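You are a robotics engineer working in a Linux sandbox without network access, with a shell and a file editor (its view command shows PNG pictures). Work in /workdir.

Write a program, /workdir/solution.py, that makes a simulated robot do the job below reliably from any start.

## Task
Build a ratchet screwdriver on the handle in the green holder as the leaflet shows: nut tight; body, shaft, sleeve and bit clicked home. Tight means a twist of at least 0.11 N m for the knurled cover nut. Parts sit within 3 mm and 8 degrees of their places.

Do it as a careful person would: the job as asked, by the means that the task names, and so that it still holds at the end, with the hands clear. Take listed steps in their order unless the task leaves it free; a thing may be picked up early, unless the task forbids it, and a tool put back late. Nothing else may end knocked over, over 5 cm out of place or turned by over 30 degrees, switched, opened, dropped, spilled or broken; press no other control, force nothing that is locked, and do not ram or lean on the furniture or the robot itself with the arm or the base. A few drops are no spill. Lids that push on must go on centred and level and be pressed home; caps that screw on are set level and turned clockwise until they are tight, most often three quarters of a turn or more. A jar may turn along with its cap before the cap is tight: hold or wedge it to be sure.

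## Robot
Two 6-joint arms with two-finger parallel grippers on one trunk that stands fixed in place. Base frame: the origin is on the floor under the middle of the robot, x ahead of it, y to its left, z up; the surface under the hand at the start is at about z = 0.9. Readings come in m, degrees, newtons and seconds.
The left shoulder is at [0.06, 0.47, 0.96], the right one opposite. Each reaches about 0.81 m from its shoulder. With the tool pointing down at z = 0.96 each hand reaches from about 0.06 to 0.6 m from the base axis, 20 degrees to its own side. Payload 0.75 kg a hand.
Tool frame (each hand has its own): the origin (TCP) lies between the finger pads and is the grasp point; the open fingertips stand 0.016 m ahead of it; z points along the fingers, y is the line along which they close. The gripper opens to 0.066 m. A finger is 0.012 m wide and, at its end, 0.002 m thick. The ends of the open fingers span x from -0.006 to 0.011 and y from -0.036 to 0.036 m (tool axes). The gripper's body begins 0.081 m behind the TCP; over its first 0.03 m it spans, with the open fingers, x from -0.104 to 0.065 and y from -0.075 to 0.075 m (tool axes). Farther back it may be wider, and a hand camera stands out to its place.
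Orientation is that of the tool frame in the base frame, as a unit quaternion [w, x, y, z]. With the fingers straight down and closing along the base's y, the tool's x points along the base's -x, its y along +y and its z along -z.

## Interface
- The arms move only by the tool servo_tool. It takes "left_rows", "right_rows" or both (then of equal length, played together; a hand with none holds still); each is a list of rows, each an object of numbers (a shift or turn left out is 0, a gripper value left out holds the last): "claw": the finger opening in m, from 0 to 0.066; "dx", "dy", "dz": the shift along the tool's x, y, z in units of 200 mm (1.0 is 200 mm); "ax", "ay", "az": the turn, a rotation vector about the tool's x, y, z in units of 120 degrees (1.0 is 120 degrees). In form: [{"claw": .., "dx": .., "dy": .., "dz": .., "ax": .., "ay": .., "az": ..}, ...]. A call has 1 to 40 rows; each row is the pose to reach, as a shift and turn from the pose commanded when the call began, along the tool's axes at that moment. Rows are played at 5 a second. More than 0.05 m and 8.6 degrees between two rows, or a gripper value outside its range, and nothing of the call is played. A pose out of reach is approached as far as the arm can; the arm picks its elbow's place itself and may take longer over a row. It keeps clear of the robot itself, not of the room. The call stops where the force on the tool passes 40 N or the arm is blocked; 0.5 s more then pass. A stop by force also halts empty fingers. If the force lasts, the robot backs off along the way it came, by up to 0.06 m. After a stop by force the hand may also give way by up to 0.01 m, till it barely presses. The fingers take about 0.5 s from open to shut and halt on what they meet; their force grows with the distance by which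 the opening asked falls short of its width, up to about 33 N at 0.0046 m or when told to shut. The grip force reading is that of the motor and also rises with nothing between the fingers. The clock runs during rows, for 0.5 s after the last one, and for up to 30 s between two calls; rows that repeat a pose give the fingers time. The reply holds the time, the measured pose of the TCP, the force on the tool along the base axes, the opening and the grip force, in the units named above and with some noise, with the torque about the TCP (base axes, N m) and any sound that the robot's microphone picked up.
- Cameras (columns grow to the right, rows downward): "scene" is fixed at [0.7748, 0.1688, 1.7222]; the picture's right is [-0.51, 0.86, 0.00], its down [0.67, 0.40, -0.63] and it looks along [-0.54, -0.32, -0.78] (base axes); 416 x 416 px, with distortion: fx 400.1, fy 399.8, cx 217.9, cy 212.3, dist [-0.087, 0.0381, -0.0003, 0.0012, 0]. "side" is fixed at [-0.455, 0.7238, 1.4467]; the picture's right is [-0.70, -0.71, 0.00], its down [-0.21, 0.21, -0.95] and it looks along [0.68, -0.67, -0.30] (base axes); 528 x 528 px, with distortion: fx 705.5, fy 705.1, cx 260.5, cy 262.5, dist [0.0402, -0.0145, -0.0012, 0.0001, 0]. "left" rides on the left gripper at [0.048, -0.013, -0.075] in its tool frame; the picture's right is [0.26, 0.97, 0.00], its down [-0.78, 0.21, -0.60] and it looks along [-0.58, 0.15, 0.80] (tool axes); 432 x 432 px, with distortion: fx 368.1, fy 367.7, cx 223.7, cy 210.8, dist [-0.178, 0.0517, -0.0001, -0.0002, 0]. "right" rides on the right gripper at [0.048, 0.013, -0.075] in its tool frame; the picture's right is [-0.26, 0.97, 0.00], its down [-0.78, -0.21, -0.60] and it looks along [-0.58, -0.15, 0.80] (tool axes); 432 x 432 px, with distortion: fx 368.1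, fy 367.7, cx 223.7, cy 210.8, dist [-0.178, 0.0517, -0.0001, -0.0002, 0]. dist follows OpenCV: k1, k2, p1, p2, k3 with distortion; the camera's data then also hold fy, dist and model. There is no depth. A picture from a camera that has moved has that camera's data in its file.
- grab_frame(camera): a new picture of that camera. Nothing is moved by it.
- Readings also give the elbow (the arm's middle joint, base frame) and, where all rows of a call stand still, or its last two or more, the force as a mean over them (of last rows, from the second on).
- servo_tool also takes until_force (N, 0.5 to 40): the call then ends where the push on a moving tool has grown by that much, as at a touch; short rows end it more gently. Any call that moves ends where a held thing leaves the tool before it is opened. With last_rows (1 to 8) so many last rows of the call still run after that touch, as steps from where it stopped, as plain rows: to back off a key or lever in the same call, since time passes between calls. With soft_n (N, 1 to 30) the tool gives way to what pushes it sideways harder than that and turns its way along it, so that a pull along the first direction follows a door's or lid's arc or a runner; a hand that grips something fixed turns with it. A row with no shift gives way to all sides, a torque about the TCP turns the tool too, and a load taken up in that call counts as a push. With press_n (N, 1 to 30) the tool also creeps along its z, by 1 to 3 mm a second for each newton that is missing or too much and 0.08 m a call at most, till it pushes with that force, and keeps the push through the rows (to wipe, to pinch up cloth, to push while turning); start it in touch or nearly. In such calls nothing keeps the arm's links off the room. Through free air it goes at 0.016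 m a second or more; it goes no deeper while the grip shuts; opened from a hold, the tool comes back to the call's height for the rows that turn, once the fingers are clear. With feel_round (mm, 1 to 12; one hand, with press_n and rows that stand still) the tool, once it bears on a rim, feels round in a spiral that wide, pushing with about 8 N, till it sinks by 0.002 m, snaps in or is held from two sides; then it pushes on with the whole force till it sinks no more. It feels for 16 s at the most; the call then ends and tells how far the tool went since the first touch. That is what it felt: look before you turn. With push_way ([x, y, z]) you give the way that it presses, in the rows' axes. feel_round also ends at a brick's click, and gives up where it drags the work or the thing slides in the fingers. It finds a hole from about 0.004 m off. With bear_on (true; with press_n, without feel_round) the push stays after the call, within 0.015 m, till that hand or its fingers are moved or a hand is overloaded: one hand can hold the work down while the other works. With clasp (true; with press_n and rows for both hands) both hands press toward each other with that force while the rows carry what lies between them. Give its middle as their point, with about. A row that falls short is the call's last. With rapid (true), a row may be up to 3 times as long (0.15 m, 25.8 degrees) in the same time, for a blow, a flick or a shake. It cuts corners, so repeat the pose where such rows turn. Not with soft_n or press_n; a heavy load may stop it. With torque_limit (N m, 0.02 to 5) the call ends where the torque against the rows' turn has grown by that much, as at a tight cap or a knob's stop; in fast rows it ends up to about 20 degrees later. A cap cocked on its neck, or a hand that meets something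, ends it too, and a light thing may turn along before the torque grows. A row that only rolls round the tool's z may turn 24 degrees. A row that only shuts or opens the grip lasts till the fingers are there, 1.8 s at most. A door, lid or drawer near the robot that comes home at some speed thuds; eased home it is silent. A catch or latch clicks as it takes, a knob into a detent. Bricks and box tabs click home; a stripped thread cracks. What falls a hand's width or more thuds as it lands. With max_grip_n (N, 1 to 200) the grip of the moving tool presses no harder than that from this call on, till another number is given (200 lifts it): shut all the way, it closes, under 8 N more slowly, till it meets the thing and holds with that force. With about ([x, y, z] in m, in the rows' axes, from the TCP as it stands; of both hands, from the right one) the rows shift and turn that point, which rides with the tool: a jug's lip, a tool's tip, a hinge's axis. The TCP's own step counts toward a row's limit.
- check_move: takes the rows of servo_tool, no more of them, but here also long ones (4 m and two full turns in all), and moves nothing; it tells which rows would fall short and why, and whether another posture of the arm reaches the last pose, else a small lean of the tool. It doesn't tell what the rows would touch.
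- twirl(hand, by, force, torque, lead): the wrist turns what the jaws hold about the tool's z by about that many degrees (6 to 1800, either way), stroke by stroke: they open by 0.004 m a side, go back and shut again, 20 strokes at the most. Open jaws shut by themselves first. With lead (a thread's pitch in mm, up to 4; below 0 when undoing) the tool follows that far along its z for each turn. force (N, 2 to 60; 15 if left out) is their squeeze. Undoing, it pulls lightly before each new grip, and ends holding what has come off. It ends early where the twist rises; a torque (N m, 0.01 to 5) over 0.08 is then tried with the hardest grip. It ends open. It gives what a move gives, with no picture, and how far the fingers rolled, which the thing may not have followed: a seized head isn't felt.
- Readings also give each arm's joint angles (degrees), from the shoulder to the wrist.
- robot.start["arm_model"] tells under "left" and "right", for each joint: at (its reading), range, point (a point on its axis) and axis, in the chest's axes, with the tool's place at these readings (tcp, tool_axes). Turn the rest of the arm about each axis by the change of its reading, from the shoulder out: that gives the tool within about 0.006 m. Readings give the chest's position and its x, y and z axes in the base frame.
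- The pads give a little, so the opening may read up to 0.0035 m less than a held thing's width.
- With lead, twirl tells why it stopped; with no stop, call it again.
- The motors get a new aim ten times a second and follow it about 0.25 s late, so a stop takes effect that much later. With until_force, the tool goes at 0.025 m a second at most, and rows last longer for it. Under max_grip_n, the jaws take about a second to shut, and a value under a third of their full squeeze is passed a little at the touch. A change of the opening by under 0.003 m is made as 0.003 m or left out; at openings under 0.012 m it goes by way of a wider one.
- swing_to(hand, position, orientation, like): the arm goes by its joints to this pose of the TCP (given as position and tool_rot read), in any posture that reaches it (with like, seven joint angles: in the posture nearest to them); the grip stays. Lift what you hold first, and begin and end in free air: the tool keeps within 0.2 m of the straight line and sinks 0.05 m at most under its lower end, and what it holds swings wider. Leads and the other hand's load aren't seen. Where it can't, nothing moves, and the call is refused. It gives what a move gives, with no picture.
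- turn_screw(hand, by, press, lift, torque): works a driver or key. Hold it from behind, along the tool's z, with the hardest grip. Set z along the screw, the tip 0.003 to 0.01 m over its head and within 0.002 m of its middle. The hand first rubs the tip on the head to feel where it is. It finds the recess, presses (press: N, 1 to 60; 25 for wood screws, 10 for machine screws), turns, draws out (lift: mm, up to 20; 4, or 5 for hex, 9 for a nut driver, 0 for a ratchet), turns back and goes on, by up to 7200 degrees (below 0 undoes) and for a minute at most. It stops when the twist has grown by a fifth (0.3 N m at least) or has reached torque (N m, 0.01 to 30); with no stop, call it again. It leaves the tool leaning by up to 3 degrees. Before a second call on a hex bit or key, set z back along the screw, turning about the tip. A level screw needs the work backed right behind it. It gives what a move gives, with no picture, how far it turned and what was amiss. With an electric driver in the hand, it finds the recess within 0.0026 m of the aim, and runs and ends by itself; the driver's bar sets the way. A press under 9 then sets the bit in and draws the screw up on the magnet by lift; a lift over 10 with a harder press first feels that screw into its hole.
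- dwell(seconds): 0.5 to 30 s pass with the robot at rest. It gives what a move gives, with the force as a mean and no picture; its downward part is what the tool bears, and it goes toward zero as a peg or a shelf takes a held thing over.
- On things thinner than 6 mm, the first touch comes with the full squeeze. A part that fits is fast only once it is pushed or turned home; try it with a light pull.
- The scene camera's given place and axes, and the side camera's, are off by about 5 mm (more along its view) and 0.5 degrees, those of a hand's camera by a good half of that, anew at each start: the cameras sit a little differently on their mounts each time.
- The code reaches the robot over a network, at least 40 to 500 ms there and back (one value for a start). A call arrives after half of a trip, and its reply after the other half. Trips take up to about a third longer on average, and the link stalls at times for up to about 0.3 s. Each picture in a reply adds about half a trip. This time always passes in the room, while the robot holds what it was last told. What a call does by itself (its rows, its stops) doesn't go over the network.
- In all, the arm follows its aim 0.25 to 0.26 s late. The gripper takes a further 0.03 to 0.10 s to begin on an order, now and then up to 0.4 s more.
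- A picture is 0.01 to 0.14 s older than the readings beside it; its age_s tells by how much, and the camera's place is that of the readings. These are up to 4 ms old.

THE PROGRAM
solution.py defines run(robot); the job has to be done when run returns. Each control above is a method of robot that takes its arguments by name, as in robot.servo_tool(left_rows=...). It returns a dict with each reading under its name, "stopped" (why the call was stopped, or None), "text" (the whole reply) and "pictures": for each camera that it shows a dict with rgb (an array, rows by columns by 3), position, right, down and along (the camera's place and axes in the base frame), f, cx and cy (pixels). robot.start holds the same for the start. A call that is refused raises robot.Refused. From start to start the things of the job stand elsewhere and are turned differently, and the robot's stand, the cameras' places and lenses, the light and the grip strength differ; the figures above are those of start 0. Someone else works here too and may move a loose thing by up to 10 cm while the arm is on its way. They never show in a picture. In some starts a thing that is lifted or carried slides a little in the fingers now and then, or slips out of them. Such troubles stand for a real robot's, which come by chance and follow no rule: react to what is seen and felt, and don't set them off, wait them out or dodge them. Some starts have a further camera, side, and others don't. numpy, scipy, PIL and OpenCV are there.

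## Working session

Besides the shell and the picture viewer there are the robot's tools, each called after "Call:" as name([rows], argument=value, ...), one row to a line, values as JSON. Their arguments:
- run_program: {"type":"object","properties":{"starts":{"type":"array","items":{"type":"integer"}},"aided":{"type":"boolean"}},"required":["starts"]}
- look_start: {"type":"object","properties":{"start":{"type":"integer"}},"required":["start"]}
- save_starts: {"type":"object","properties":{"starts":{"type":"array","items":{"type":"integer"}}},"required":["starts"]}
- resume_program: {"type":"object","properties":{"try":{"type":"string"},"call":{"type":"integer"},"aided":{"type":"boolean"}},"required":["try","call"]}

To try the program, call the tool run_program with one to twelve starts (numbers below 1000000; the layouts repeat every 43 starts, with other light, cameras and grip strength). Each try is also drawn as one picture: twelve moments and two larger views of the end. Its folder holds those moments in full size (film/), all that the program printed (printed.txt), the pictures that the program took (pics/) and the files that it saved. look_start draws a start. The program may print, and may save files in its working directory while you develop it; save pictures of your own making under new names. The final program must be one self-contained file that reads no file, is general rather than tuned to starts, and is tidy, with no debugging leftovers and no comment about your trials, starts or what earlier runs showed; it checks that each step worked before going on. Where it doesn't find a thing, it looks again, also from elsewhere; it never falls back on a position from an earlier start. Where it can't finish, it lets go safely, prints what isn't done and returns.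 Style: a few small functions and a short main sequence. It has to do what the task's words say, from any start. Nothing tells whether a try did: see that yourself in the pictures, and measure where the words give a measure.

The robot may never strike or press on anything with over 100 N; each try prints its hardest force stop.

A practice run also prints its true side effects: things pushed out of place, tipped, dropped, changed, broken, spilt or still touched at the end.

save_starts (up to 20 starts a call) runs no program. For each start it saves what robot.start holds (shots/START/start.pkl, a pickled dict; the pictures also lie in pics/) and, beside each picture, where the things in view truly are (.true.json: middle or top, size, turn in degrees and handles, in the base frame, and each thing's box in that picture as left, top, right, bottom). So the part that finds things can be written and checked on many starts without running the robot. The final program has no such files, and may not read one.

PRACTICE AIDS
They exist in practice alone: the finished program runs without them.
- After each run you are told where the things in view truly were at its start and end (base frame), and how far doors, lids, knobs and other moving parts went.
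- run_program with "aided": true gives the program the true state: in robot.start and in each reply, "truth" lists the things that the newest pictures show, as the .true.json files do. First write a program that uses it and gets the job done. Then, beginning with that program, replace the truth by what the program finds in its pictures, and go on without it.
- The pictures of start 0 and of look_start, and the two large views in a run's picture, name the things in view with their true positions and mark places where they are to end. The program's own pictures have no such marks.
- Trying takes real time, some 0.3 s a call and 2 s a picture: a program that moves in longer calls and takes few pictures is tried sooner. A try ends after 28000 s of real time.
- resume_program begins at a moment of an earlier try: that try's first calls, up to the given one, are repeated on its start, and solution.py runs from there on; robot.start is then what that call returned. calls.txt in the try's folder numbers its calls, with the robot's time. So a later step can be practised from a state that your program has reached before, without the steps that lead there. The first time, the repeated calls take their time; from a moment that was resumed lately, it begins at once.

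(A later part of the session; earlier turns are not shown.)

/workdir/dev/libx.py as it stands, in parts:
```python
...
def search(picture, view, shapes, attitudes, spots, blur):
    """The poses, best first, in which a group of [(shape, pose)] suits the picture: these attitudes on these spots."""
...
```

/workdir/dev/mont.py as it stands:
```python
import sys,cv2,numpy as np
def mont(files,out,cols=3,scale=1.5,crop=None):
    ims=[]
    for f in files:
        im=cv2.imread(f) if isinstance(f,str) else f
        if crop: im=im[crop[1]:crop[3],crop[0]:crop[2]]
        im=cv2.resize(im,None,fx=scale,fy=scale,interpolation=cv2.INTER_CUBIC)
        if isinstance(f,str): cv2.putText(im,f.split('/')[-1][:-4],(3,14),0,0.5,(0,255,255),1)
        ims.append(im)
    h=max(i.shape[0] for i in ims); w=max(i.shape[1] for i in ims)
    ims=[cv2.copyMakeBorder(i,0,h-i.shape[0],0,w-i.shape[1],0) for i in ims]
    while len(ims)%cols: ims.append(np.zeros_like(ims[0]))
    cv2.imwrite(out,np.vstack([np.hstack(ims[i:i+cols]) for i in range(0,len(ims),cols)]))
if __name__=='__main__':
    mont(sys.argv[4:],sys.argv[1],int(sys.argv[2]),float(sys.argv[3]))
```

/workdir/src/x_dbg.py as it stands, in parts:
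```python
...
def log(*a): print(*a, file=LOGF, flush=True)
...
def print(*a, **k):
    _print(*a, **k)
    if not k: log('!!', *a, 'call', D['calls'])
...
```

```bash
cd /workdir/runs; sed -n 18,48p 033_start2/log.txt | cut -c1-200; cd 033_start2; ls *.jpg | sed -n 18,48p | tr '\n' ' '; cd /workdir; python dev/mont.py v/a.png 4 0.5 $(ls runs/033_start2/0{26,27,28,29,30,31,32,33,34,35,46,47}*.jpg)
```

```text
   sight 17 0.16 0.23 0.15 0.16 0.28 0.08 ([0.482, 0.072, 0.928], np.float64(0.0), 100) 2s
   sight 18 0.27 0.23 0.29 0.18 0.15 0.13 ([0.353, 0.093, 0.928], np.float64(0.0), 1) 2s
   sight 19 0.15 0.22 0.21 0.18 0.26 0.24 ([0.494, 0.13, 0.903], np.float64(0.0), 100) 2s
   look 20 r d4.0 [2.0 -0.7 2.0 0.3 -0.1 -0.0] 0.64  board:0.90 T [0.43, -0.035] y-83 t0 z0.9
   sight 21 0.21 0.18 0.14 0.13 0.21 0.17 ([0.51, -0.15, 0.928], np.float64(0.0), -89) 3s
   sight 22 0.12 0.15 0.22 0.20 0.16 0.15 ([0.459, -0.116, 0.928], np.float64(0.0), -112) 2s
   sight 23 0.25 0.22 0.17 0.20 0.15 0.12 ([0.475, -0.162, 0.928], np.float64(0.0), -171) 2s
   sight 24 0.28 0.29 0.34 0.33 0.38 0.28 ([0.63, -0.041, 0.903], np.float64(0.0), 179) 2s
   sight 25 0.15 0.22 0.21 0.12 0.16 0.12 ([0.459, -0.116, 0.928], np.float64(0.0), -112) 2s
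   look 26 r d4.0 [-2.9 5.8 -3.6 -0.5 0.7 0.0] 0.68  board:0.90 T 
   sight 27 0.43 0.30 0.40 0.44 0.35 0.36 ([0.487, -0.266, 0.903], np.float64(0.0), -109) 3s
   sight 28 0.24 0.18 0.18 0.21 0.20 0.23 ([0.415, -0.157, 0.928], np.float64(0.0), 111) 2s
   sight 29 0.19 0.15 0.27 0.20 0.20 0.20 ([0.464, -0.342, 0.903], np.float64(0.0), 91) 2s
   sight 30 0.18 0.28 0.19 0.18 0.22 0.33 ([0.495, -0.093, 0.928], np.float64(0.0), 92) 2s
   sight 31 0.18 0.27 0.29 0.26 0.29 0.25 ([0.297, -0.082, 0.903], np.float64(0.0), 82) 1s
   look 32 r d4.0 [3.6 -3.4 0.4 -0.4 0.5 0.1] 0.63  board:-1.00 T [0.43, -0.035] y-83 t0 z0.9
   sight 33 0.58 0.38 0.54 0.34 0.51 0.36 ([0.479, -0.284, 0.903], np.float64(0.0), 71) 4s
   sight 34 0.30 0.35 0.18 0.15 0.16 0.40 ([0.483, -0.274, 0.903], np.float64(0.0), -108) 2s
 found [ 0.479 -0.284  0.903] T [0.484, -0.278] y162 t90 z0.9
 plan bit right cost 98 lean -20 70 w8 to sleeve [0.422, -0.315, 1.12] [31, 37, 64, -13, 94, -39] [44, -25, 124, -71, 44, 83] 20s
MOUNT body call 25 clock 94.0 real 178
 plan body right cost 58 lean 40 40 w31 to handle [0.422, -0.315, 0.995] [59, 42, 55, -19, 47, 31] [20, -17, 120, 10, 38, -16] 0s
   look 35 r d4.0 [2.3 1.1 8.2 1.1 -0.1 -0.2] 0.74  body:0.75 [-0.1 0.0 -0.0 -0.2 -0.1 -0.2] T [0.448, 0.068] y-83 t0 z0.905
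   look 36 r d0.9 [-0.5 -0.2 0.0 -0.0 0.1 0.0] 0.69  body:0.68 [0.2 0.1 0.0 0.0 -0.1 -0.0] T [0.448, 0.068] y-83 t0 z0.905
   look 37 r d0.8 [-0.5 -0.1 0.0 0.0 -0.0 0.1] 0.71  body:0.71 [0.1 -0.0 -0.0 0.0 -0.0 -0.1] T [0.448, 0.068] y-83 t0 z0.905
  picked F[-3.8, -5.3, -4.0] w29.6
   look 38 r d4.0 [2.2 1.8 -0.1 -2.2 1.2 0.9] 0.62 handle:0.22 body:0.69 [0.1 -0.1 -0.1 -0.5 0.0 -0.6] T [0.418, -0.319] y-90 t0 z1.025
   look 39 r d1.1 [0.0 -0.2 -1.0 0.0 -0.0 -0.2] 0.61 handle:0.14 body:0.68 [0.0 -0.0 -0.0 -0.0 0.0 -0.0] T [0.416, -0.322] y-91 t3 z1.017
     enter [13.4 6.8 -1.6 -0.3 -0.4 1.0] F[4.0, 0.9, 4.7] w29.6 23
     sink [3.8 2.5 8.0 0.8 -1.4 -0.2] F[-0.1, -0.7, 14.1] w29.6 8
   look 40 r d0.8 [0.0 0.0 0.0 0.0 0.0 0.0] 0.26/0.29 handle:0.22 body:0.22 [0.0 0.0 0.0 0.0 0.0 0.0] T [0.409, -0.325] y-80 t52 z1.009
018sight.jpg 019sight.jpg 020board.jpg 021sight.jpg 022sight.jpg 023sight.jpg 024sight.jpg 025sight.jpg 026board.jpg 027sight.jpg 028sight.jpg 029sight.jpg 030sight.jpg 031sight.jpg 032board.jpg 033sight.jpg 034sight.jpg 035body.jpg 036body.jpg 037body.jpg 038body.jpg 039body.jpg 040body.jpg 041body.jpg 042body.jpg 043body.jpg 044body.jpg 045body.jpg 046body.jpg 047body.jpg 048board.jpg 
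```

View /workdir/v/a.png

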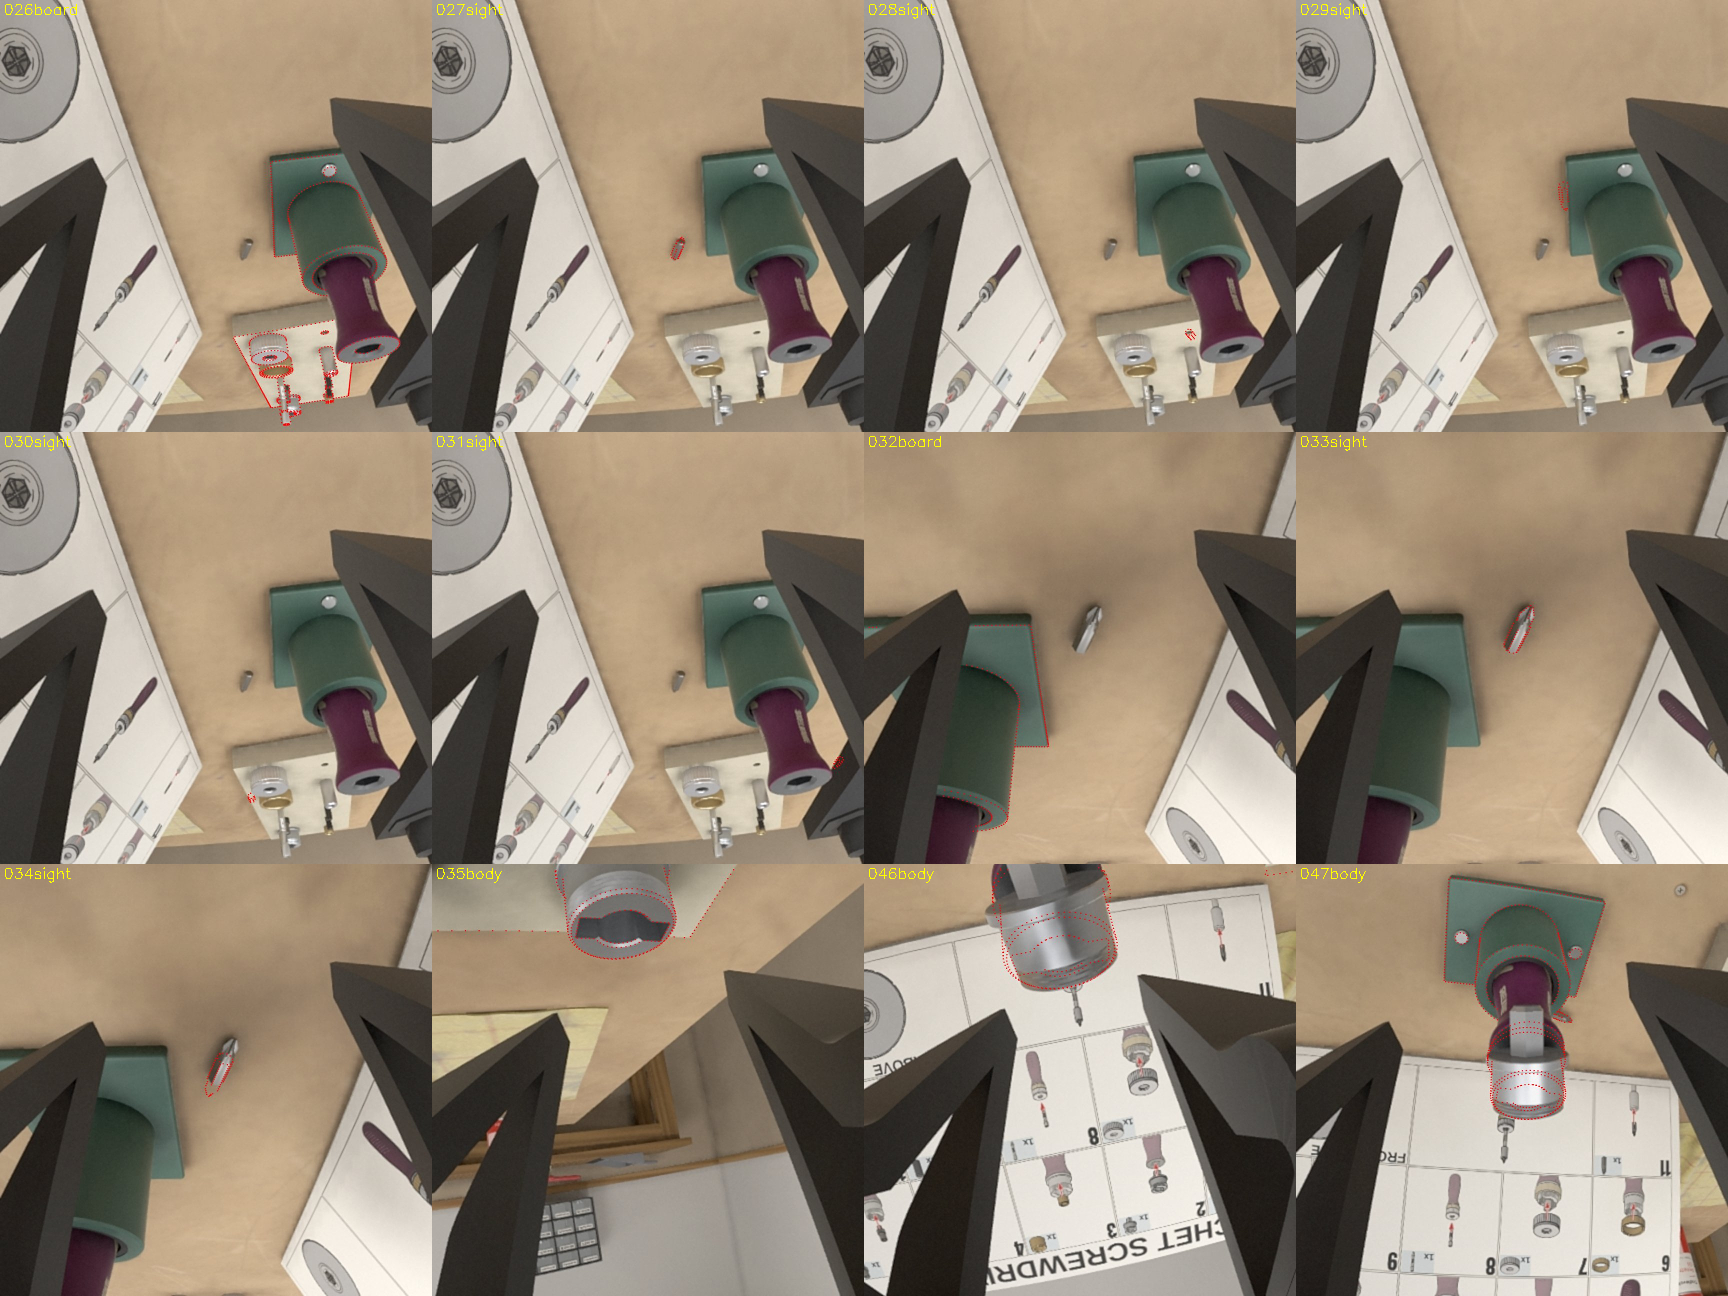

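```bash
cd /workdir; python dev/mont.py v/a.png 2 0.7 $(ls runs/033_start2/0{38,39}*.jpg); cd runs; for s in 0 1 3 5 6 8 9 11 12 14; do grep -A12 "MOUNT body" 033_start$s/log.txt | grep -E "plan|handle:" | head -3 | cut -c1-150; done
```

```text
 plan body left cost 3 lean 10 10 w31 to table [0.306, 0.004, 0.9] [-37, 17, 88, -2, 65, 9] [-63, 29, 69, 3, 72, -19] 8s
 plan body right cost 3 lean 10 10 w31 to handle [0.375, -0.178, 0.995] [64, 31, 67, -3, 73, 19] [43, 7, 85, 1, 78, -3] 0s
 plan body left cost 6 lean 15 15 w31 to table [0.342, -0.012, 0.9] [-40, 19, 86, -1, 60, 5] [-60, 32, 65, 0, 67, 0] 10s
 plan body right cost 3 lean 10 10 w31 to handle [0.426, -0.225, 0.995] [58, 32, 66, 0, 73, -2] [32, 10, 81, 5, 80, -28] 1s
 plan body left cost 9 lean 15 15 w31 to board [0.323, -0.015, 0.925] [-36, 8, 102, -7, 57, 27] [-62, 30, 64, 0, 71, -2] 9s
 plan body right cost 2 lean 10 10 w31 to handle [0.375, -0.164, 0.995] [60, 28, 67, 0, 75, 0] [43, 9, 82, 3, 79, -17] 2s
 plan body left cost 3 lean 10 10 w31 to board [0.339, 0.027, 0.925] [-32, 9, 100, 0, 61, 0] [-60, 28, 66, 5, 77, -30] 2s
 plan body right cost 13 lean 20 20 w31 to handle [0.424, -0.123, 0.995] [61, 31, 64, 0, 65, 1] [41, 15, 75, 7, 71, -20] 1s
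 plan body left cost 9 lean 15 15 w31 to board [0.374, 0.031, 0.925] [-33, 23, 80, -12, 67, 50] [-55, 28, 68, 3, 69, -11] 7s
 plan body right cost 18 lean 25 25 w31 to handle [0.427, -0.215, 0.995] [57, 31, 65, 1, 59, -3] [36, 1, 96, -3, 59, 6] 1s
 plan body left cost 3 lean 10 10 w31 to table [0.339, 0.01, 0.9] [-30, 21, 83, -5, 68, 29] [-59, 32, 66, 0, 73, 1] 7s
 plan body right cost 7 lean 15 15 w31 to handle [0.424, -0.171, 0.995] [60, 32, 66, 0, 67, 0] [37, 13, 78, 6, 76, -23] 1s
 plan body left cost 7 lean 15 15 w31 to board [0.391, 0.04, 0.925] [-38, 23, 80, -2, 62, 9] [-53, 28, 68, 2, 69, -9] 6s
 plan body right cost 29 lean 25 25 w31 to handle [0.427, -0.222, 0.995] [57, 36, 57, 2, 62, -4] [29, 2, 94, 14, 62, -35] 0s
 plan body left cost 8 lean 15 15 w31 to board [0.389, 0.035, 0.925] [-35, 23, 80, -6, 64, 24] [-54, 29, 66, 2, 70, -9] 10s
 plan body right cost 27 lean 25 25 w31 to handle [0.426, -0.227, 0.995] [57, 35, 59, 2, 62, -4] [28, 1, 95, 15, 63, -37] 0s
 plan body left cost 7 lean 15 15 w31 to board [0.356, 0.012, 0.925] [-41, 24, 78, -3, 63, 12] [-58, 29, 66, 4, 70, -14] 7s
 plan body right cost 12 lean 20 20 w31 to handle [0.426, -0.217, 0.995] [58, 29, 66, 1, 64, -2] [30, 5, 89, 11, 69, -32] 1s
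```

View /workdir/v/a.png

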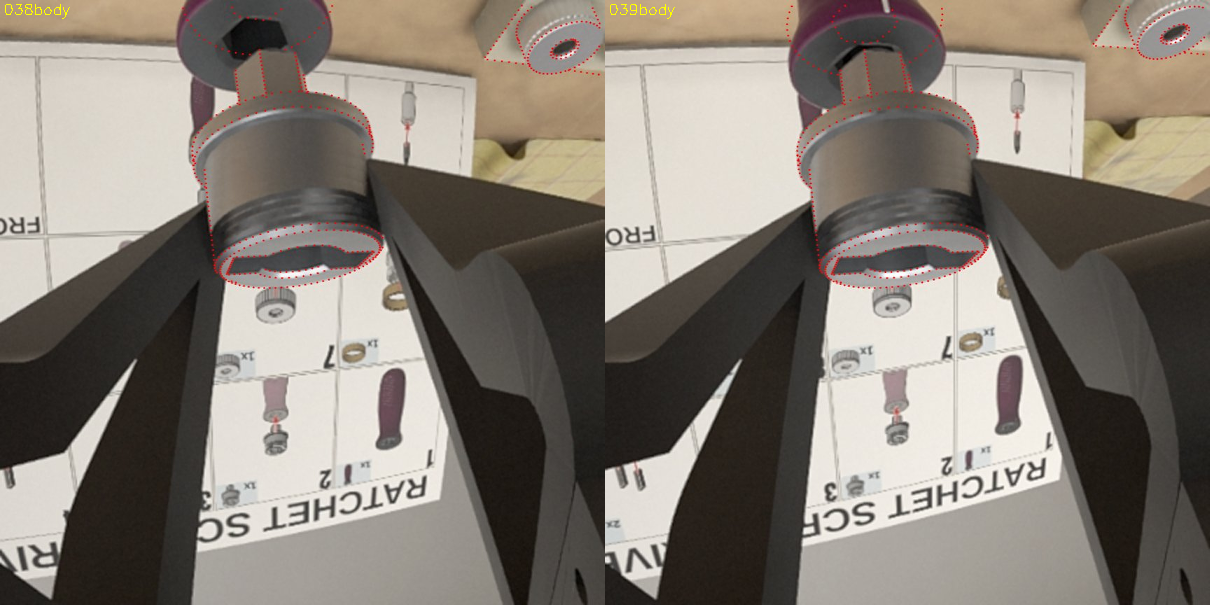

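```bash
cd /workdir/runs; grep -A32 "MOUNT collar" 033_start3/log.txt | head -44 | cut -c1-210; echo; grep -A16 "MOUNT nut" 033_start6/log.txt | head -24 | cut -c1-210
```

```text
MOUNT collar call 281 clock 601.6 real 545
 plan collar right cost 39 lean 25 25 w38 to body [0.375, -0.163, 1.018] [57, 38, 59, 2, 58, -4] [41, 0, 98, 9, 59, -22] 0s
   look 75 r d4.0 [0.6 1.4 4.5 0.1 0.0 0.0] 0.67  collar:0.64 [0.0 0.1 -0.0 -0.4 0.2 -0.0] T [0.392, 0.037] y-90 t0 z0.925
   look 76 r d0.8 [-0.5 -0.2 0.2 -0.1 0.1 -0.0] 0.64  collar:0.61 [-0.0 -0.2 0.0 0.1 -0.1 0.0] T [0.392, 0.037] y-90 t0 z0.925
   look 77 r d0.7 [-0.3 -0.2 -0.2 -0.0 -0.0 0.1] 0.61  collar:0.59 [-0.0 -0.0 0.0 0.2 -0.2 0.0] T [0.392, 0.037] y-90 t0 z0.925
  picked F[2.6, 5.1, 1.8] w37.7
   peep [-24.0 -24.0]
   look 78 r d4.0 [-1.4 -1.3 -8.3 0.0 -0.2 -0.0] 0.68 body:-1.00 collar:0.64 [0.4 -0.0 0.1 -0.1 0.2 0.0] T [0.348, -0.196] y-91 t0 z1.05
   look 79 r d1.2 [-0.5 -0.0 0.7 0.1 -0.1 -0.2] 0.35/0.50 body:0.70 collar:0.39 [5.0 0.1 -0.7 -0.0 7.1 0.4] T [0.362, -0.182] y-92 t10 z1.047
     < 295 stopped in row 4 (right hand): the held thing left the tool; the commanded pose is now the measured one heard: thud stopped in row 4 (right hand): the held thing left the tool; the commanded pose is 
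!! stopped in row 4 (right hand): the held thing left the tool; the commanded pose is now the measured one call 295
 recover ['collar', None] [10.0, 16.8]
   look 80 r d4.0 [0.0 0.0 0.0 0.0 0.0 0.0] 0.29/0.26 board:-1.00 collar:0.21 [0.0 0.0 0.0 0.0 0.0 0.0] T [0.331, -0.726] y83 t90 z0.894
   look 81 r d4.0 [0.0 0.0 0.0 0.0 0.0 0.0] 0.24/0.24 board:-1.00 collar:0.15 [0.0 0.0 0.0 0.0 0.0 0.0] T [0.331, -0.726] y83 t90 z0.894
     < 323 stopped in row 6 (right hand): the force on the tool passed its limit at 40 N (the readings are from after the stop); the commanded pose is now the measured one stops so far: 1, the hardest at 40 N s
!! stopped in row 6 (right hand): the force on the tool passed its limit at 40 N (the readings are from after the stop); the commanded pose is now the measured one call 323
 recover ['collar', None] [9.9, 16.8]
     < 324  stops so far: 1, the hardest at 40 N
     < 325  stops so far: 1, the hardest at 40 N
     < 326  stops so far: 1, the hardest at 40 N
   look 82 r d4.0 [0.0 0.0 0.0 0.0 0.0 0.0] 0.24/0.27 board:-1.00 collar:0.21 [0.0 0.0 0.0 0.0 0.0 0.0] T [0.331, -0.726] y83 t90 z0.894
     < 328  stops so far: 1, the hardest at 40 N
   look 83 r d4.0 [0.0 0.0 0.0 0.0 0.0 0.0] 0.18/0.19 board:-1.00 collar:0.17 [0.0 0.0 0.0 0.0 0.0 0.0] T [0.331, -0.726] y83 t90 z0.894
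     < 330  stops so far: 1, the hardest at 40 N
     < 331  stops so far: 1, the hardest at 40 N
     < 332  stops so far: 1, the hardest at 40 N
     < 333  stops so far: 1, the hardest at 40 N
     < 334  stops so far: 1, the hardest at 40 N
     < 335  stops so far: 1, the hardest at 40 N
     < 336  stops so far: 1, the hardest at 40 N
     < 337  stops so far: 1, the hardest at 40 N
     < 338  stops so far: 1, the hardest at 40 N
     < 339  stops so far: 1, the hardest at 40 N
--
MOUNT collar call 345 clock 706.3 real 636
 find collar
     < 346  stops so far: 1, the hardest at 40 N
   look 84 r d2.7 [2.5 -0.8 0.1 -0.2 0.1 0.0] 0.73  board:0.94 T [0.362, 0.095] y-90 t0 z0.9
   sight 85 0.25 0.22 0.19 0.24 0.26 0.26 ([0.29, -0.092, 0.919], np.float64(0.0), 161) 2s
   sight 86 0.31 0.31 0.27 0.29 0.29 0.30 ([0.386, 0.214, 0.925], np.float64(1.0), 0) 1s
   sight 87 0.26 0.22 0.27 0.24 0.21 0.21 ([0.526, 0.085, 0.919], np.float64(0.0), -63) 1s
   sight 88 0.17 0.17 0.23 0.21 0.21 0.17 ([0.376, 0.139, 0.944], np.float64(0.0), 19) 2s
   sight 89 0.22 0.26 0.16 0.13 0.13 0.14 ([0.311, 0.126, 0.944], np.float64(0.0), 89) 1s
     < 348  stops so far: 1, the hardest at 40 N

MOUNT nut call 447 clock 1071.4 real 890
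 plan nut right cost 12 lean 20 20 w39 to body [0.427, -0.215, 1.033] [47, 32, 67, 4, 61, -11] [35, 4, 89, -1, 68, 5] 1s
   look 89 r d4.0 [1.3 -0.4 2.7 -0.3 0.2 -0.1] 0.74  nut:0.73 [0.0 0.2 0.0 -0.2 0.1 0.0] T [0.443, -0.049] y-94 t0 z0.925
   look 90 r d0.8 [0.0 -0.3 0.2 0.0 -0.1 0.0] 0.73  nut:0.75 [0.0 -0.0 -0.0 -0.1 0.0 0.0] T [0.443, -0.049] y-94 t0 z0.925
   look 91 r d0.7 [-0.0 -0.5 -0.9 0.1 -0.2 0.0] 0.70  nut:0.73 [0.1 -0.1 0.0 0.0 -0.0 0.0] T [0.443, -0.049] y-94 t0 z0.925
  picked F[5.2, 5.9, 0.9] w37.7
     < 463 stopped in row 8 (right hand): the held thing left the tool; the commanded pose is now the measured one stopped in row 8 (right hand): the held thing left the tool; the commanded pose is now the meas
!! stopped in row 8 (right hand): the held thing left the tool; the commanded pose is now the measured one call 463
 recover ['nut', None] [0.0, 16.8]
MOUNT nut call 465 clock 1110.1 real 914
 find nut
   look 92 r d4.0 [0.9 -0.8 -3.5 0.3 -0.1 0.1] 0.60  board:0.86 T [0.421, 0.068] y-94 t0 z0.9
   sight 93 0.10 0.12 0.14 0.15 0.09 0.09 ([0.359, -0.094, 0.919], np.float64(0.0), 4) 3s
   sight 94 0.09 0.15 0.12 0.17 0.16 0.12 ([0.349, -0.129, 0.919], np.float64(0.0), -42) 2s
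   sight 95 0.49 0.49 0.31 0.48 0.49 0.32 ([0.407, -0.016, 0.925], np.float64(1.0), 15) 3s
   sight 96 0.17 0.14 0.14 0.24 0.17 0.12 ([0.396, -0.175, 0.919], np.float64(0.0), 99) 1s
   sight 97 0.26 0.27 0.26 0.23 0.22 0.18 ([0.622, 0.051, 0.919], np.float64(0.0), -161) 1s
   look 98 r d2.7 [1.8 -0.1 0.4 0.2 0.1 0.9] 0.54  board:0.57 T [0.421, 0.068] y-94 t0 z0.9
   sight 99 0.36 0.35 0.35 0.35 0.25 0.24 ([0.405, -0.018, 0.925], np.float64(1.0), 0) 1s
   sight 100 0.35 0.36 0.35 0.35 0.25 0.27 ([0.405, -0.018, 0.925], np.float64(1.0), 0) 1s
   sight 101 0.36 0.35 0.35 0.35 0.27 0.25 ([0.405, -0.018, 0.925], np.float64(1.0), 0) 1s
   look 102 l d4.0 [-1.2 -2.1 1.6 0.3 0.0 0.7] 0.68  board:0.88 T [0.421, 0.068] y-94 t0 z0.9
   sight 103 0.16 0.13 0.14 0.11 0.14 0.12 ([0.396, 0.1, 0.944], np.float64(0.0), -59) 2s
   sight 104 0.23 0.24 0.24 0.25 0.26 0.23 ([0.414, -0.028, 0.944], np.float64(0.0), -8) 2s
```

```bash
cd /workdir/runs; for s in 0 11; do echo "=== $s"; awk '/^MOUNT bit/{f=1} f' 033_start$s/log.txt | grep -v "sight\|board:" | head -48 | cut -c1-175; done
```

```text
=== 0
MOUNT bit call 626 clock 1386.0 real 1244
 plan bit right cost 37 lean 10 -80 w8 to sleeve [0.374, -0.178, 1.12] [60, 23, 86, 0, 61, 0] [15, 16, 87, 77, 102, 74] 1s
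   look 181 r d4.0 [-1.2 1.6 -3.6 0.1 -0.2 0.1] 0.72  bit:0.65 [-0.1 -0.1 0.0 0.1 -0.0 -0.2] T [0.304, -0.037] y-30 t90 z0.9
   look 182 r d0.7 [0.1 0.1 -0.1 -0.1 0.0 0.0] 0.71  bit:0.64 [-0.1 -0.1 -0.0 0.0 -0.0 0.1] T [0.304, -0.037] y-30 t90 z0.9
   look 183 r d0.7 [-0.0 0.2 -0.0 -0.0 0.1 -0.0] 0.62  bit:0.59 [0.0 -0.1 -0.0 -0.0 -0.0 0.4] T [0.304, -0.037] y-30 t90 z0.9
  picked F[-0.5, -1.1, -1.5] w5.9
   peep [-16.0 -40.0]
   look 184 r d4.0 [1.5 -7.0 1.5 0.6 -0.6 0.7] 0.75 sleeve:0.74 bit:0.71 [-0.2 -0.0 -0.2 0.5 0.1 -0.0] T [0.357, -0.22] y-150 t2 z1.152
   look 185 r d1.5 [-0.2 0.0 0.1 0.0 -0.0 0.1] 0.80 sleeve:-1.00 bit:0.73 [0.0 -0.0 -0.0 0.1 -0.0 -0.0] T [0.37, -0.171] y-151 t1 z1.136
     enter [0.3 -0.0 -1.7 -0.7 -0.4 -0.2] F[-1.2, -0.1, -1.5] w5.9 8
     sink [-0.8 -0.2 -1.7 0.3 -0.3 -0.0] F[-0.6, -0.4, 2.2] w5.9 4
  release [-0.8 -0.2 6.8 0.3 -0.3 -0.0] F[-0.6, -0.4, 2.2] w5.9
   look 186 r d0.7 [-0.0 -0.3 0.3 0.0 -0.1 0.1] 0.69/0.71  bit:0.36 [-0.0 -0.0 -0.5 -0.0 0.1 -0.2] T [0.372, -0.171] y-151 t1 z1.127
   look 187 r d4.0 [-2.8 5.2 4.3 1.2 -0.2 0.1] 0.70  bit:0.54 [0.1 0.1 3.6 -0.2 0.1 -0.2] T [0.372, -0.171] y-151 t1 z1.127
   look 188 r d0.8 [-0.2 -0.1 0.3 -0.0 0.1 0.0] 0.74  bit:0.59 [-0.0 -0.0 -0.0 -0.0 -0.0 -0.2] T [0.372, -0.171] y-151 t1 z1.127
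     < 678  heard: snap
     press 12 F[1.0, 1.0, 3.2] w4.6 2
   look 189 r d1.0 [0.2 -0.2 -0.3 0.1 -0.1 -0.0] 0.73  bit:0.55 [0.0 -0.1 0.3 -0.1 -0.0 0.1] T [0.372, -0.17] y-150 t0 z1.12
DONE bit yaw 119 T [0.372, -0.17] y-150 t0 z1.12
END calls 684 real 1320
=== 11
MOUNT bit call 653 clock 1494.8 real 1320
 plan bit right cost 39 lean 10 -80 w8 to sleeve [0.426, -0.221, 1.12] [47, 19, 93, 6, 60, -36] [8, 23, 76, 76, 108, 77] 0s
   look 142 r d4.0 [0.4 2.2 -2.0 0.4 -0.4 0.5] 0.78  bit:0.76 [-0.5 0.4 0.0 0.1 0.1 0.9] T [0.354, -0.119] y-8 t90 z0.9
   look 143 r d0.7 [0.0 0.5 0.0 -0.1 0.0 0.0] 0.68  bit:0.63 [-0.0 -0.2 -0.0 0.1 0.0 0.3] T [0.354, -0.119] y-8 t90 z0.9
   look 144 r d0.7 [0.1 0.1 0.0 -0.0 -0.0 -0.0] 0.62  bit:0.61 [-0.0 -0.0 0.0 0.0 0.0 0.1] T [0.354, -0.119] y-8 t90 z0.9
  picked F[2.3, 1.5, 0.5] w5.9
   peep [0.0 -48.0]
   look 145 r d4.0 [-1.5 -5.3 -2.0 0.4 -0.3 0.4] 0.71/0.73 sleeve:0.71 bit:0.46 [-0.2 0.1 0.2 0.9 -0.1 0.3] T [0.418, -0.271] y-117 t1 z1.146
   look 146 r d1.2 [-0.0 0.1 0.2 0.2 -0.1 0.0] 0.70/0.73 sleeve:-1.00 bit:0.43 [-0.6 0.1 0.1 0.5 -0.5 0.2] T [0.421, -0.22] y-119 t1 z1.138
     enter [1.1 0.6 -1.0 0.2 -0.6 0.1] F[-1.1, 0.3, 2.9] w5.3 7
     sink [-0.3 0.6 3.1 1.0 -0.7 -0.0] F[1.5, 0.2, 5.9] w5.3 3
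   peep [-8.0 -48.0]
   look 147 r d1.3 [-0.0 -0.3 -0.3 -0.2 -0.1 0.0] 0.74 sleeve:0.73 bit:0.48 [-0.1 0.0 0.0 0.4 -0.0 -0.0] T [0.413, -0.269] y-120 t1 z1.149
   look 148 r d1.2 [-0.1 0.1 0.2 0.1 0.0 0.1] 0.76 sleeve:-1.00 bit:0.50 [-0.0 -0.0 -0.0 0.0 -0.0 0.0] T [0.421, -0.221] y-120 t2 z1.139
     enter [2.2 0.6 -1.4 0.1 0.9 0.3] F[-1.4, -0.1, 1.4] w5.3 4
     sink [-0.2 1.1 3.0 1.4 -0.7 -0.0] F[0.1, -0.1, 6.4] w5.3 3
   peep [-8.0 -48.0]
   look 149 r d1.2 [0.1 -0.0 -0.0 -0.2 -0.1 -0.0] 0.76 sleeve:0.76 bit:0.51 [-0.0 0.0 0.0 0.3 -0.0 -0.0] T [0.415, -0.267] y-121 t2 z1.149
   look 150 r d1.5 [-0.1 0.0 0.1 0.1 0.1 0.1] 0.74 sleeve:-1.00 bit:0.55 [-0.0 0.0 0.0 0.1 -0.0 -0.0] T [0.422, -0.22] y-116 t2 z1.138
     enter [1.1 -0.2 -0.9 -0.2 0.8 0.1] F[1.7, -0.4, 2.9] w5.3 8
     sink [-0.3 1.0 3.4 1.8 -0.2 -0.1] F[7.1, 1.6, 9.8] w5.3 3
   peep [-8.0 -48.0]
   look 151 r d1.6 [0.1 -0.1 -0.1 0.0 -0.0 -0.1] 0.75 sleeve:0.70 bit:0.53 [0.0 0.0 0.0 0.2 0.1 -0.1] T [0.414, -0.269] y-122 t2 z1.151
   look 152 r d1.5 [-0.2 0.0 0.3 0.2 0.1 0.0] 0.77 sleeve:-1.00 bit:0.52 [0.0 -0.0 -0.0 -0.0 0.0 -0.0] T [0.421, -0.22] y-128 t2 z1.142
     enter [2.3 1.0 -0.5 0.5 0.5 -0.1] F[-2.7, -0.1, 1.5] w5.3 5
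     sink [-0.1 1.4 3.8 1.4 -0.5 -0.4] F[-3.7, 0.5, 5.1] w5.3 3
   peep [-8.0 -48.0]
   look 153 r d1.5 [0.1 -0.2 -0.2 -0.2 -0.0 0.0] 0.79 sleeve:0.78 bit:0.59 [0.0 -0.0 -0.0 0.2 0.0 -0.1] T [0.416, -0.269] y-123 t1 z1.149
   look 154 r d2.3 [-0.1 -0.1 -0.1 -0.1 0.1 0.1] 0.71 sleeve:-1.00 bit:0.62 [-0.1 0.0 0.0 0.1 0.0 0.0] T [0.421, -0.22] y-111 t2 z1.138
     enter [2.5 1.9 0.3 1.3 0.5 0.0] F[-4.5, -1.4, 3.1] w5.3 6
     sink [-0.1 1.5 0.0 1.3 -0.0 -0.2] F[3.7, 0.8, 6.3] w5.3 6
  release [-0.3 2.6 8.5 1.3 -0.2 11.8] F[3.7, 0.8, 6.3] w5.3
     < 742  heard: thud, thud
   look 155 r d0.7 [0.1 0.1 0.1 0.1 -0.0 -0.0] 0.63  bit:-1.00 [0.0 0.0 0.0 0.0 0.0 0.0] T 
   look 156 r d4.0 [-0.4 2.5 4.3 1.7 -0.4 -0.5] 0.56/0.57  bit:0.20 [-0.0 0.1 -0.0 -0.3 -0.1 -0.5] T 
!! the bit is not where it was call 746
 recover [None, None] [12.4, 17.0]
MOUNT bit call 749 clock 1688.0 real 1465
 find bit
   look 157 r d4.0 [0.2 -0.6 -2.0 0.1 0.5 -0.4] 0.70 holder:0.72 bit:0.71 [-0.1 -0.3 -0.1 1.6 3.9 0.9] T [0.512, -0.434] y1 t90 z0.898
 found [ 0.429 -0.223  1.124] T [0.512, -0.434] y1 t90 z0.898
   look 158 r d0.5 [0.0 -0.0 -0.1 0.0 0.0 -0.0] 0.70  bit:0.66 [0.0 0.0 0.1 0.0 0.1 0.1] T [0.512, -0.434] y1 t90 z0.898
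   look 159 r d4.0 [0.8 -0.5 2.4 -0.1 -0.3 0.4] 0.61/0.69  bit:0.40 [-0.2 0.0 -4.6 -2.2 -1.1 -2.5] T 
   look 160 r d1.4 [-0.1 0.5 -0.1 0.2 0.0 0.1] 0.69/0.70  bit:0.29 [0.0 0.0 0.9 -0.1 0.0 -0.1] T 
!! the bit is not where it was call 756
 recover [None, None] [13.9, 17.0]
MOUNT bit call 759 clock 1715.3 real 1479
 find bit
```

```bash
cd /workdir; python dev/mont.py v/a.png 4 0.5 runs/033_start0/18{4,5,6,8}*.jpg runs/033_start11/1{45,46,54,57}*.jpg
```

```text
(no output)
```

View /workdir/v/a.png

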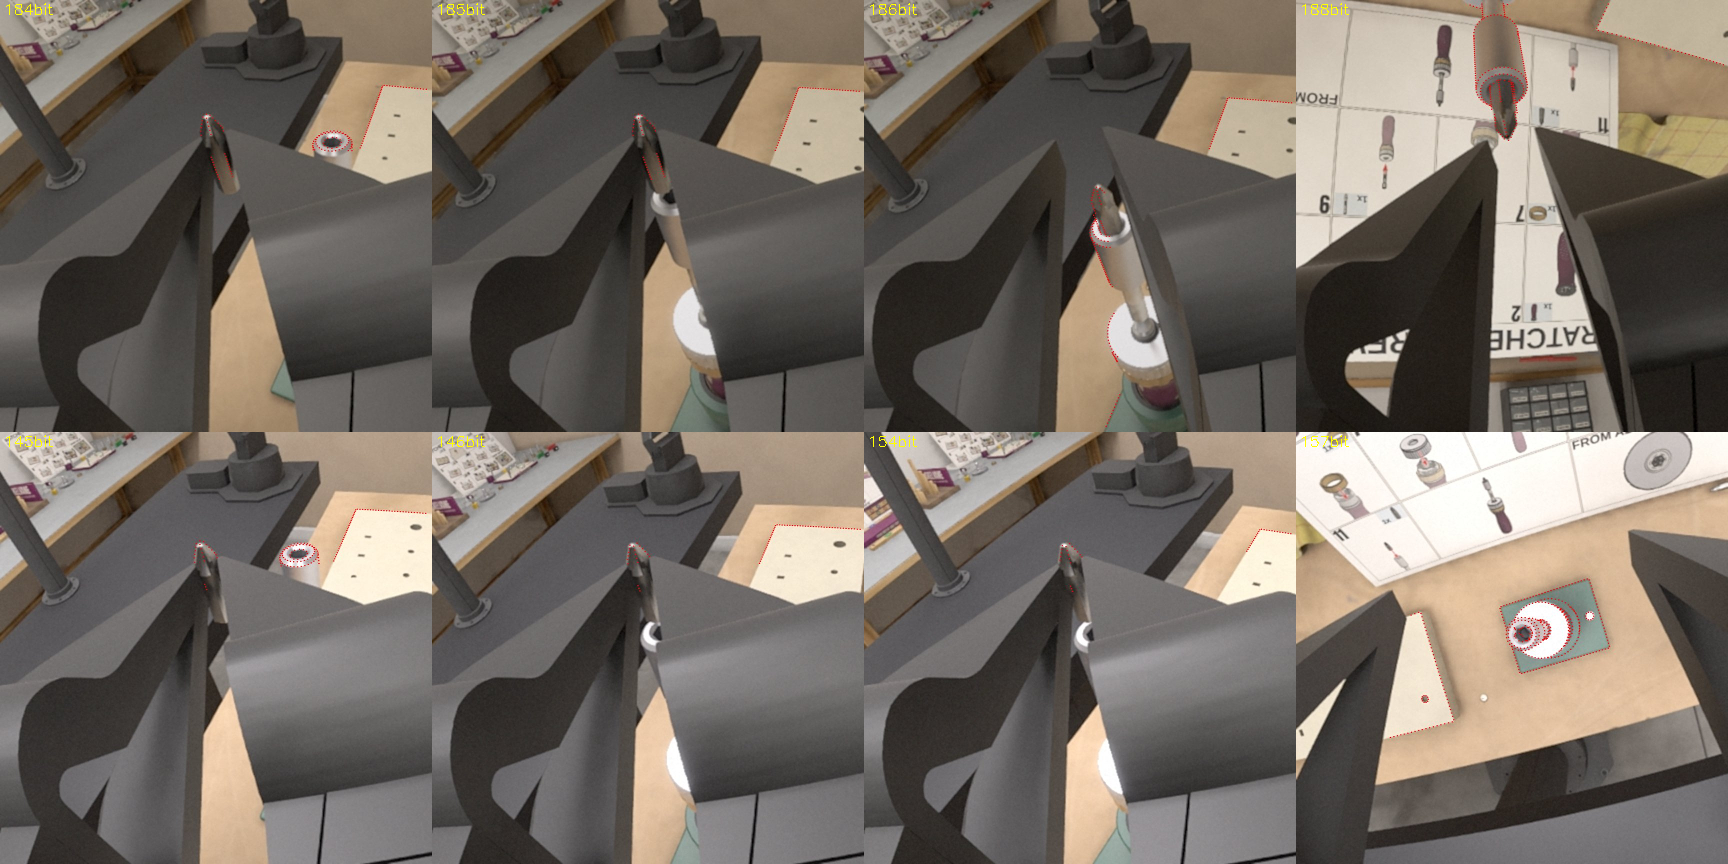

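```bash
cd /workdir; cat > dev/ms.py <<'E'
import sys,re,glob,collections
S=collections.defaultdict(list)
for f in sorted(glob.glob(f'/workdir/runs/{sys.argv[1]}_start*/log.txt')):
    part=None
    for l in open(f):
        if l.startswith('MOUNT'): part=re.match(r'MOUNT (.*) call',l)[1]; ph='pick';k=0; to=''
        if l.startswith(' plan') and part: ph='pick';k=0; to='' if not re.search('to (board|table)',l) else 'R'
        if l.startswith('  picked'): ph='low';k=0
        if l.startswith('  release'): ph='sec';k=0
        if l.startswith(('!!','DONE')): part=None
        if l.startswith('   look') and part:
            k+=1; m=re.findall(r'([a-z]+(?: \d)?):(-?\d\.\d\d)',l)
            if k<=3+(ph=='sec'):S[part.split()[0],to+ph,k].append([float(x[1]) for x in m])
for key,v in S.items():
    print(*key,' | '.join(' '.join('%d'%(100*x) if x>=0 else '-' for x in sorted(r[j] for r in v if len(r)>j)) for j in range(max(map(len,v)))))
E
python dev/ms.py 033 | cut -c1-130; grep -A14 "MOUNT shaft" runs/033_start14/log.txt | head -16 | cut -c1-180
```

```text
body Rpick 1 60 60 61 62 64 65 66 66 67
body Rpick 2 61 62 63 64 66 66 67 69 72
body Rpick 3 64 65 66 66 67 70 70 73 76
body Rlow 1 80 85 87 87 89 89 90 91 94 | 64 66 67 69 71 72 74 75 77
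body Rlow 2 79 80 86 87 87 89 90 90 91 | 66 68 69 70 73 73 73 74 76
body pick 1 59 61 61 63 64 65 66 68 69 69 75 75 | 26 27
body pick 2 62 64 64 65 66 68 69 71 71 75 87 94
body pick 3 66 68 69 69 69 71 71 71 73 74 77 90
body low 1 22 64 64 69 69 76 78 79 80 81 | 64 66 67 69 71 72 73 73 75 77
body low 2 14 60 63 64 67 68 69 74 76 77 | 65 67 68 69 70 72 74 76 76 78
body sec 1 22 62 62 65 66 67 70 72 72 73
body sec 2 52 56 56 57 57 61 62 63 64
body sec 3 56 56 60 61 61 61 63 65 70
body sec 4 54 54 56 57 59 61 61 63 68
bush Rpick 1 61 62 67 70 72 75 80 84
bush Rpick 2 65 69 71 71 77 78 81 84
bush Rpick 3 66 68 71 71 77 80 81 87
bush Rlow 1 - - - 80 86 88 89 90 | 68 68 69 72 74 78 84 86
bush Rlow 2 - - - 83 84 86 89 90 | 64 68 69 72 75 76 85 86
bush pick 1 57 60 64 65 67 67 69 71 72
bush pick 2 61 61 63 66 66 70 71 72 74
bush pick 3 62 62 63 65 66 66 72 73 75
bush low 1 56 60 60 61 62 63 67 67 69 | 67 67 68 70 71 71 72 73 75
bush low 2 61 63 64 64 65 65 66 67 70 | 63 64 67 70 72 73 75 77 80
bush sec 1 53 61 63 65 68 68 68 69 69
pawl Rpick 1 57 59 60 60 61 62 63 64 65 65 65 66 66 66 66 67 68
pawl Rpick 2 61 64 64 65 65 66 66 69 70 70 70 71 71 71 71 72 73
pawl Rpick 3 67 67 68 69 69 69 69 70 70 70 70 71 71 71 71 71 73
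pawl Rlow 1 - 48 68 79 82 87 91 92 92 93 93 93 93 96 97 97 97 | 65 65 67 70 70 71 72 72 72 72 73 73 75 75 77 78 79
pawl Rlow 2 - - - - - 67 72 72 74 90 90 91 91 92 92 93 95 | 63 67 68 69 70 70 71 72 72 73 74 75 75 76 77 78 79
pawl pick 1 63 69 71 72 74 75 75 76 77 78 78 80 80 80 81 81 81 81
pawl pick 2 64 71 73 75 75 77 77 79 79 80 80 80 81 81 82 82 83 85
pawl pick 3 59 71 73 73 76 76 77 77 77 78 78 78 78 79 80 80 82 84
pawl low 1 45 54 56 60 62 63 64 64 66 66 67 68 68 68 69 70 71 71 | - 66 67 67 67 69 71 71 74 75 76 77 78 79 79 82 83 83
pawl low 2 51 56 59 60 60 63 64 64 65 65 66 67 67 68 69 70 71 71 | - 41 49 54 64 65 66 66 67 67 67 69 70 70 70 71 75 76
pawl sec 1 50 57 60 62 63 65 65 65 66 69 70 73 74 74 75 76 78 80
gear Rpick 1 62 64 64 66 66 66 68 68
gear Rpick 2 63 64 65 65 66 67 68 70
gear Rpick 3 62 63 65 65 66 67 68 69
gear Rlow 1 90 93 93 94 94 95 96 97 | 62 66 66 67 71 71 73 74
gear Rlow 2 - - 91 91 91 91 92 92 | 62 63 65 67 71 71 71 73
gear pick 1 59 65 65 67 67 68 70 70 72
gear pick 2 53 57 65 65 66 66 67 68 69
gear pick 3 60 60 61 63 67 67 67 69 69
gear low 1 56 57 57 61 65 65 67 68 69 | 52 61 61 62 63 64 65 66 68
gear low 2 61 61 62 62 63 65 65 67 70 | 51 55 60 62 63 64 66 69 69
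gear sec 1 54 54 57 60 60 63 66 67 67
collar pick 1 56 59 59 61 62 62 63 64 64 93 93 94 94
collar pick 2 56 56 57 57 60 61 62 62 63 88 88 90 93
collar pick 3 51 56 56 56 56 57 59 59 61 82 87 91 96
collar low 1 - - 53 56 65 71 72 74 76 | 57 59 59 63 64 64 64 65 66
collar low 2 57 64 64 67 67 68 70 70 71 | 39 55 56 57 60 61 63 64 65
collar sec 1 43 45 48 50 50 52 55 56
nut pick 1 50 51 66 67 68 69 70 73 80 86 91 92 | 39 50
nut pick 2 45 56 63 68 68 71 73 74 75 76 86 88
nut pick 3 41 66 67 68 68 70 70 72 73 88 88 90
nut low 1 49 56 56 57 60 62 63 68 | 27 62 67 68 70 70 73 74
nut low 2 30 36 40 53 56 69 69 71 | 28 64 68 68 69 70 73 73
nut sec 1 66 68 71 72 73 73 73
nut sec 2 55 60 60 63 65 66 75
nut sec 3 51 62 65 66 73 73 74
nut sec 4 53 64 65 67 72 74 77
shaft pick 1 54 56 57 59 61 63 64 65 76 | 16 19
shaft pick 2 55 56 56 60 62 62 71 89 91
shaft pick 3 59 59 59 59 62 62 71 86 91
shaft low 1 - - - - 20 36 41 | 31 55 57 59 60 61 63
shaft low 2 - - - - - 18 40 | 32 56 59 62 63 67 75
shaft sec 1 14 40 56 65 67 73 73
shaft sec 2 23 46 49 52 56 71
shaft sec 3 53 57 59 61 70
shaft sec 4 52 52 62 63 70
magnet pick 1 73 76 77 78 85
magnet pick 2 77 77 79 79 80
magnet pick 3 73 76 77 77 83
magnet low 1 49 62 63 63 72 | - - - 72 77
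magnet low 2 48 66 68 70 78 | - - - 77 78
magnet sec 1 59 59 61 65 65
sleeve pick 1 61 62 64 65 70
sleeve pick 2 63 64 65 65 68
sleeve pick 3 66 66 70 71 75
sleeve low 1 54 59 63 66 66 | 71 76 77 77 79
sleeve low 2 52 56 65 66 66 | 70 76 77 77 78
sleeve sec 1 74 77 80 81 83
sleeve sec 2 75 75 76 79 81
sleeve sec 3 75 77 77 79 84
sleeve sec 4 74 77 77 78 79
bit pick 1 19 28 30 31 52 64 64 65 67 67 67 69 71 72 72 74 76 79 82 92 95 | 28 32 42 49 51 52 62 64 71
bit pick 2 - 36 45 54 57 63 64 64 66 68 72 76 82 87 92 93 93 95
bit pick 3 - - 28 32 38 38 40 59 59 61 62 69 74 76 85 88 92 95
bit low 1 - - - - 71 74 77 | 46 63 67 71 71 73 73
bit low 2 - - - - - - - | 43 66 69 71 72 73 74
bit sec 1 - 25 28 36 52 57 66
bit sec 2 20 38 47 53 54
bit sec 3 26 37 51 59
bit sec 4 45 55
bit Rpick 1 64
bit Rpick 2 63
bit Rpick 3 56
bit low 3 - - 56 73 82 | 48 71 71 72 81
shaft low 3 - 36 | 42 63
body low 3 22 | 22
shaft Rpick 1 48 52
shaft Rpick 2 44 56
shaft Rpick 3 50 60
shaft Rlow 1 90 95 | 61 66
shaft Rlow 2 88 91 | 55 64
nut low 3 57 | 37
shaft Rlow 3 89 | 47
MOUNT shaft call 455 clock 1070.0 real 857
 plan shaft right cost 34 lean 30 30 w11 to gear [0.425, -0.217, 1.041] [52, 32, 61, 1, 57, -2] [28, 0, 84, 16, 71, -33] 0s
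   look 93 r d4.0 [3.2 -1.7 2.7 -0.7 0.2 0.1] 0.65  shaft:0.54 [-0.1 0.0 -0.0 -0.0 -0.1 0.0] T [0.432, 0.011] y-97 t0 z0.913
   look 94 r d1.0 [-1.1 -0.5 -0.8 0.1 0.1 -0.0] 0.60  shaft:0.55 [0.4 0.2 0.0 -0.0 0.1 -0.0] T [0.432, 0.011] y-97 t0 z0.913
   look 95 r d0.7 [-0.2 -0.3 0.3 0.0 0.1 -0.1] 0.63  shaft:0.62 [0.5 0.2 0.0 0.1 -0.2 0.0] T [0.432, 0.011] y-97 t0 z0.913
  picked F[-1.4, -2.1, -2.2] w9.2
   peep [-40.0 -16.0]
   look 96 r d4.0 [-0.1 2.5 -3.6 0.0 0.0 -0.5] 0.57/0.59 gear:0.36 shaft:0.31 [-1.0 -1.1 -0.7 -0.2 -1.0 -1.8] T [0.38, -0.236] y-92 t1 z1.06
   look 97 r d1.4 [0.4 0.3 -1.0 0.3 -0.0 0.1] 0.54/0.57 gear:0.18 shaft:0.32 [-1.8 -0.6 -0.3 0.5 -1.0 -0.5] T [0.419, -0.224] y-94 t7 z1.05
     enter [6.7 13.7 2.2 1.4 -1.0 0.4] F[0.5, 2.7, 8.9] w9.2 23
     sink [2.6 6.3 13.7 1.4 -1.4 0.2] F[2.0, 2.0, 13.1] w9.2 3
   peep [-32.0 -16.0]
   look 98 r d1.1 [1.0 -0.7 0.7 -0.0 0.0 0.2] 0.54/0.57 gear:0.36 shaft:0.42 [0.2 0.4 -2.4 -2.4 -0.2 -2.9] T [0.384, -0.244] y-93 t16 z1.056
   look 99 r d1.2 [-0.6 -0.9 0.0 0.2 -0.0 -0.3] 0.53/0.55 gear:0.39 shaft:0.42 [0.4 -0.2 -0.3 -0.1 0.3 -0.6] T [0.415, -0.23] y-97 t21 z1.039
     enter [1.1 -0.7 -4.8 -0.7 -0.1 -0.2] F[1.8, 0.0, 0.8] w9.2 4
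--
```

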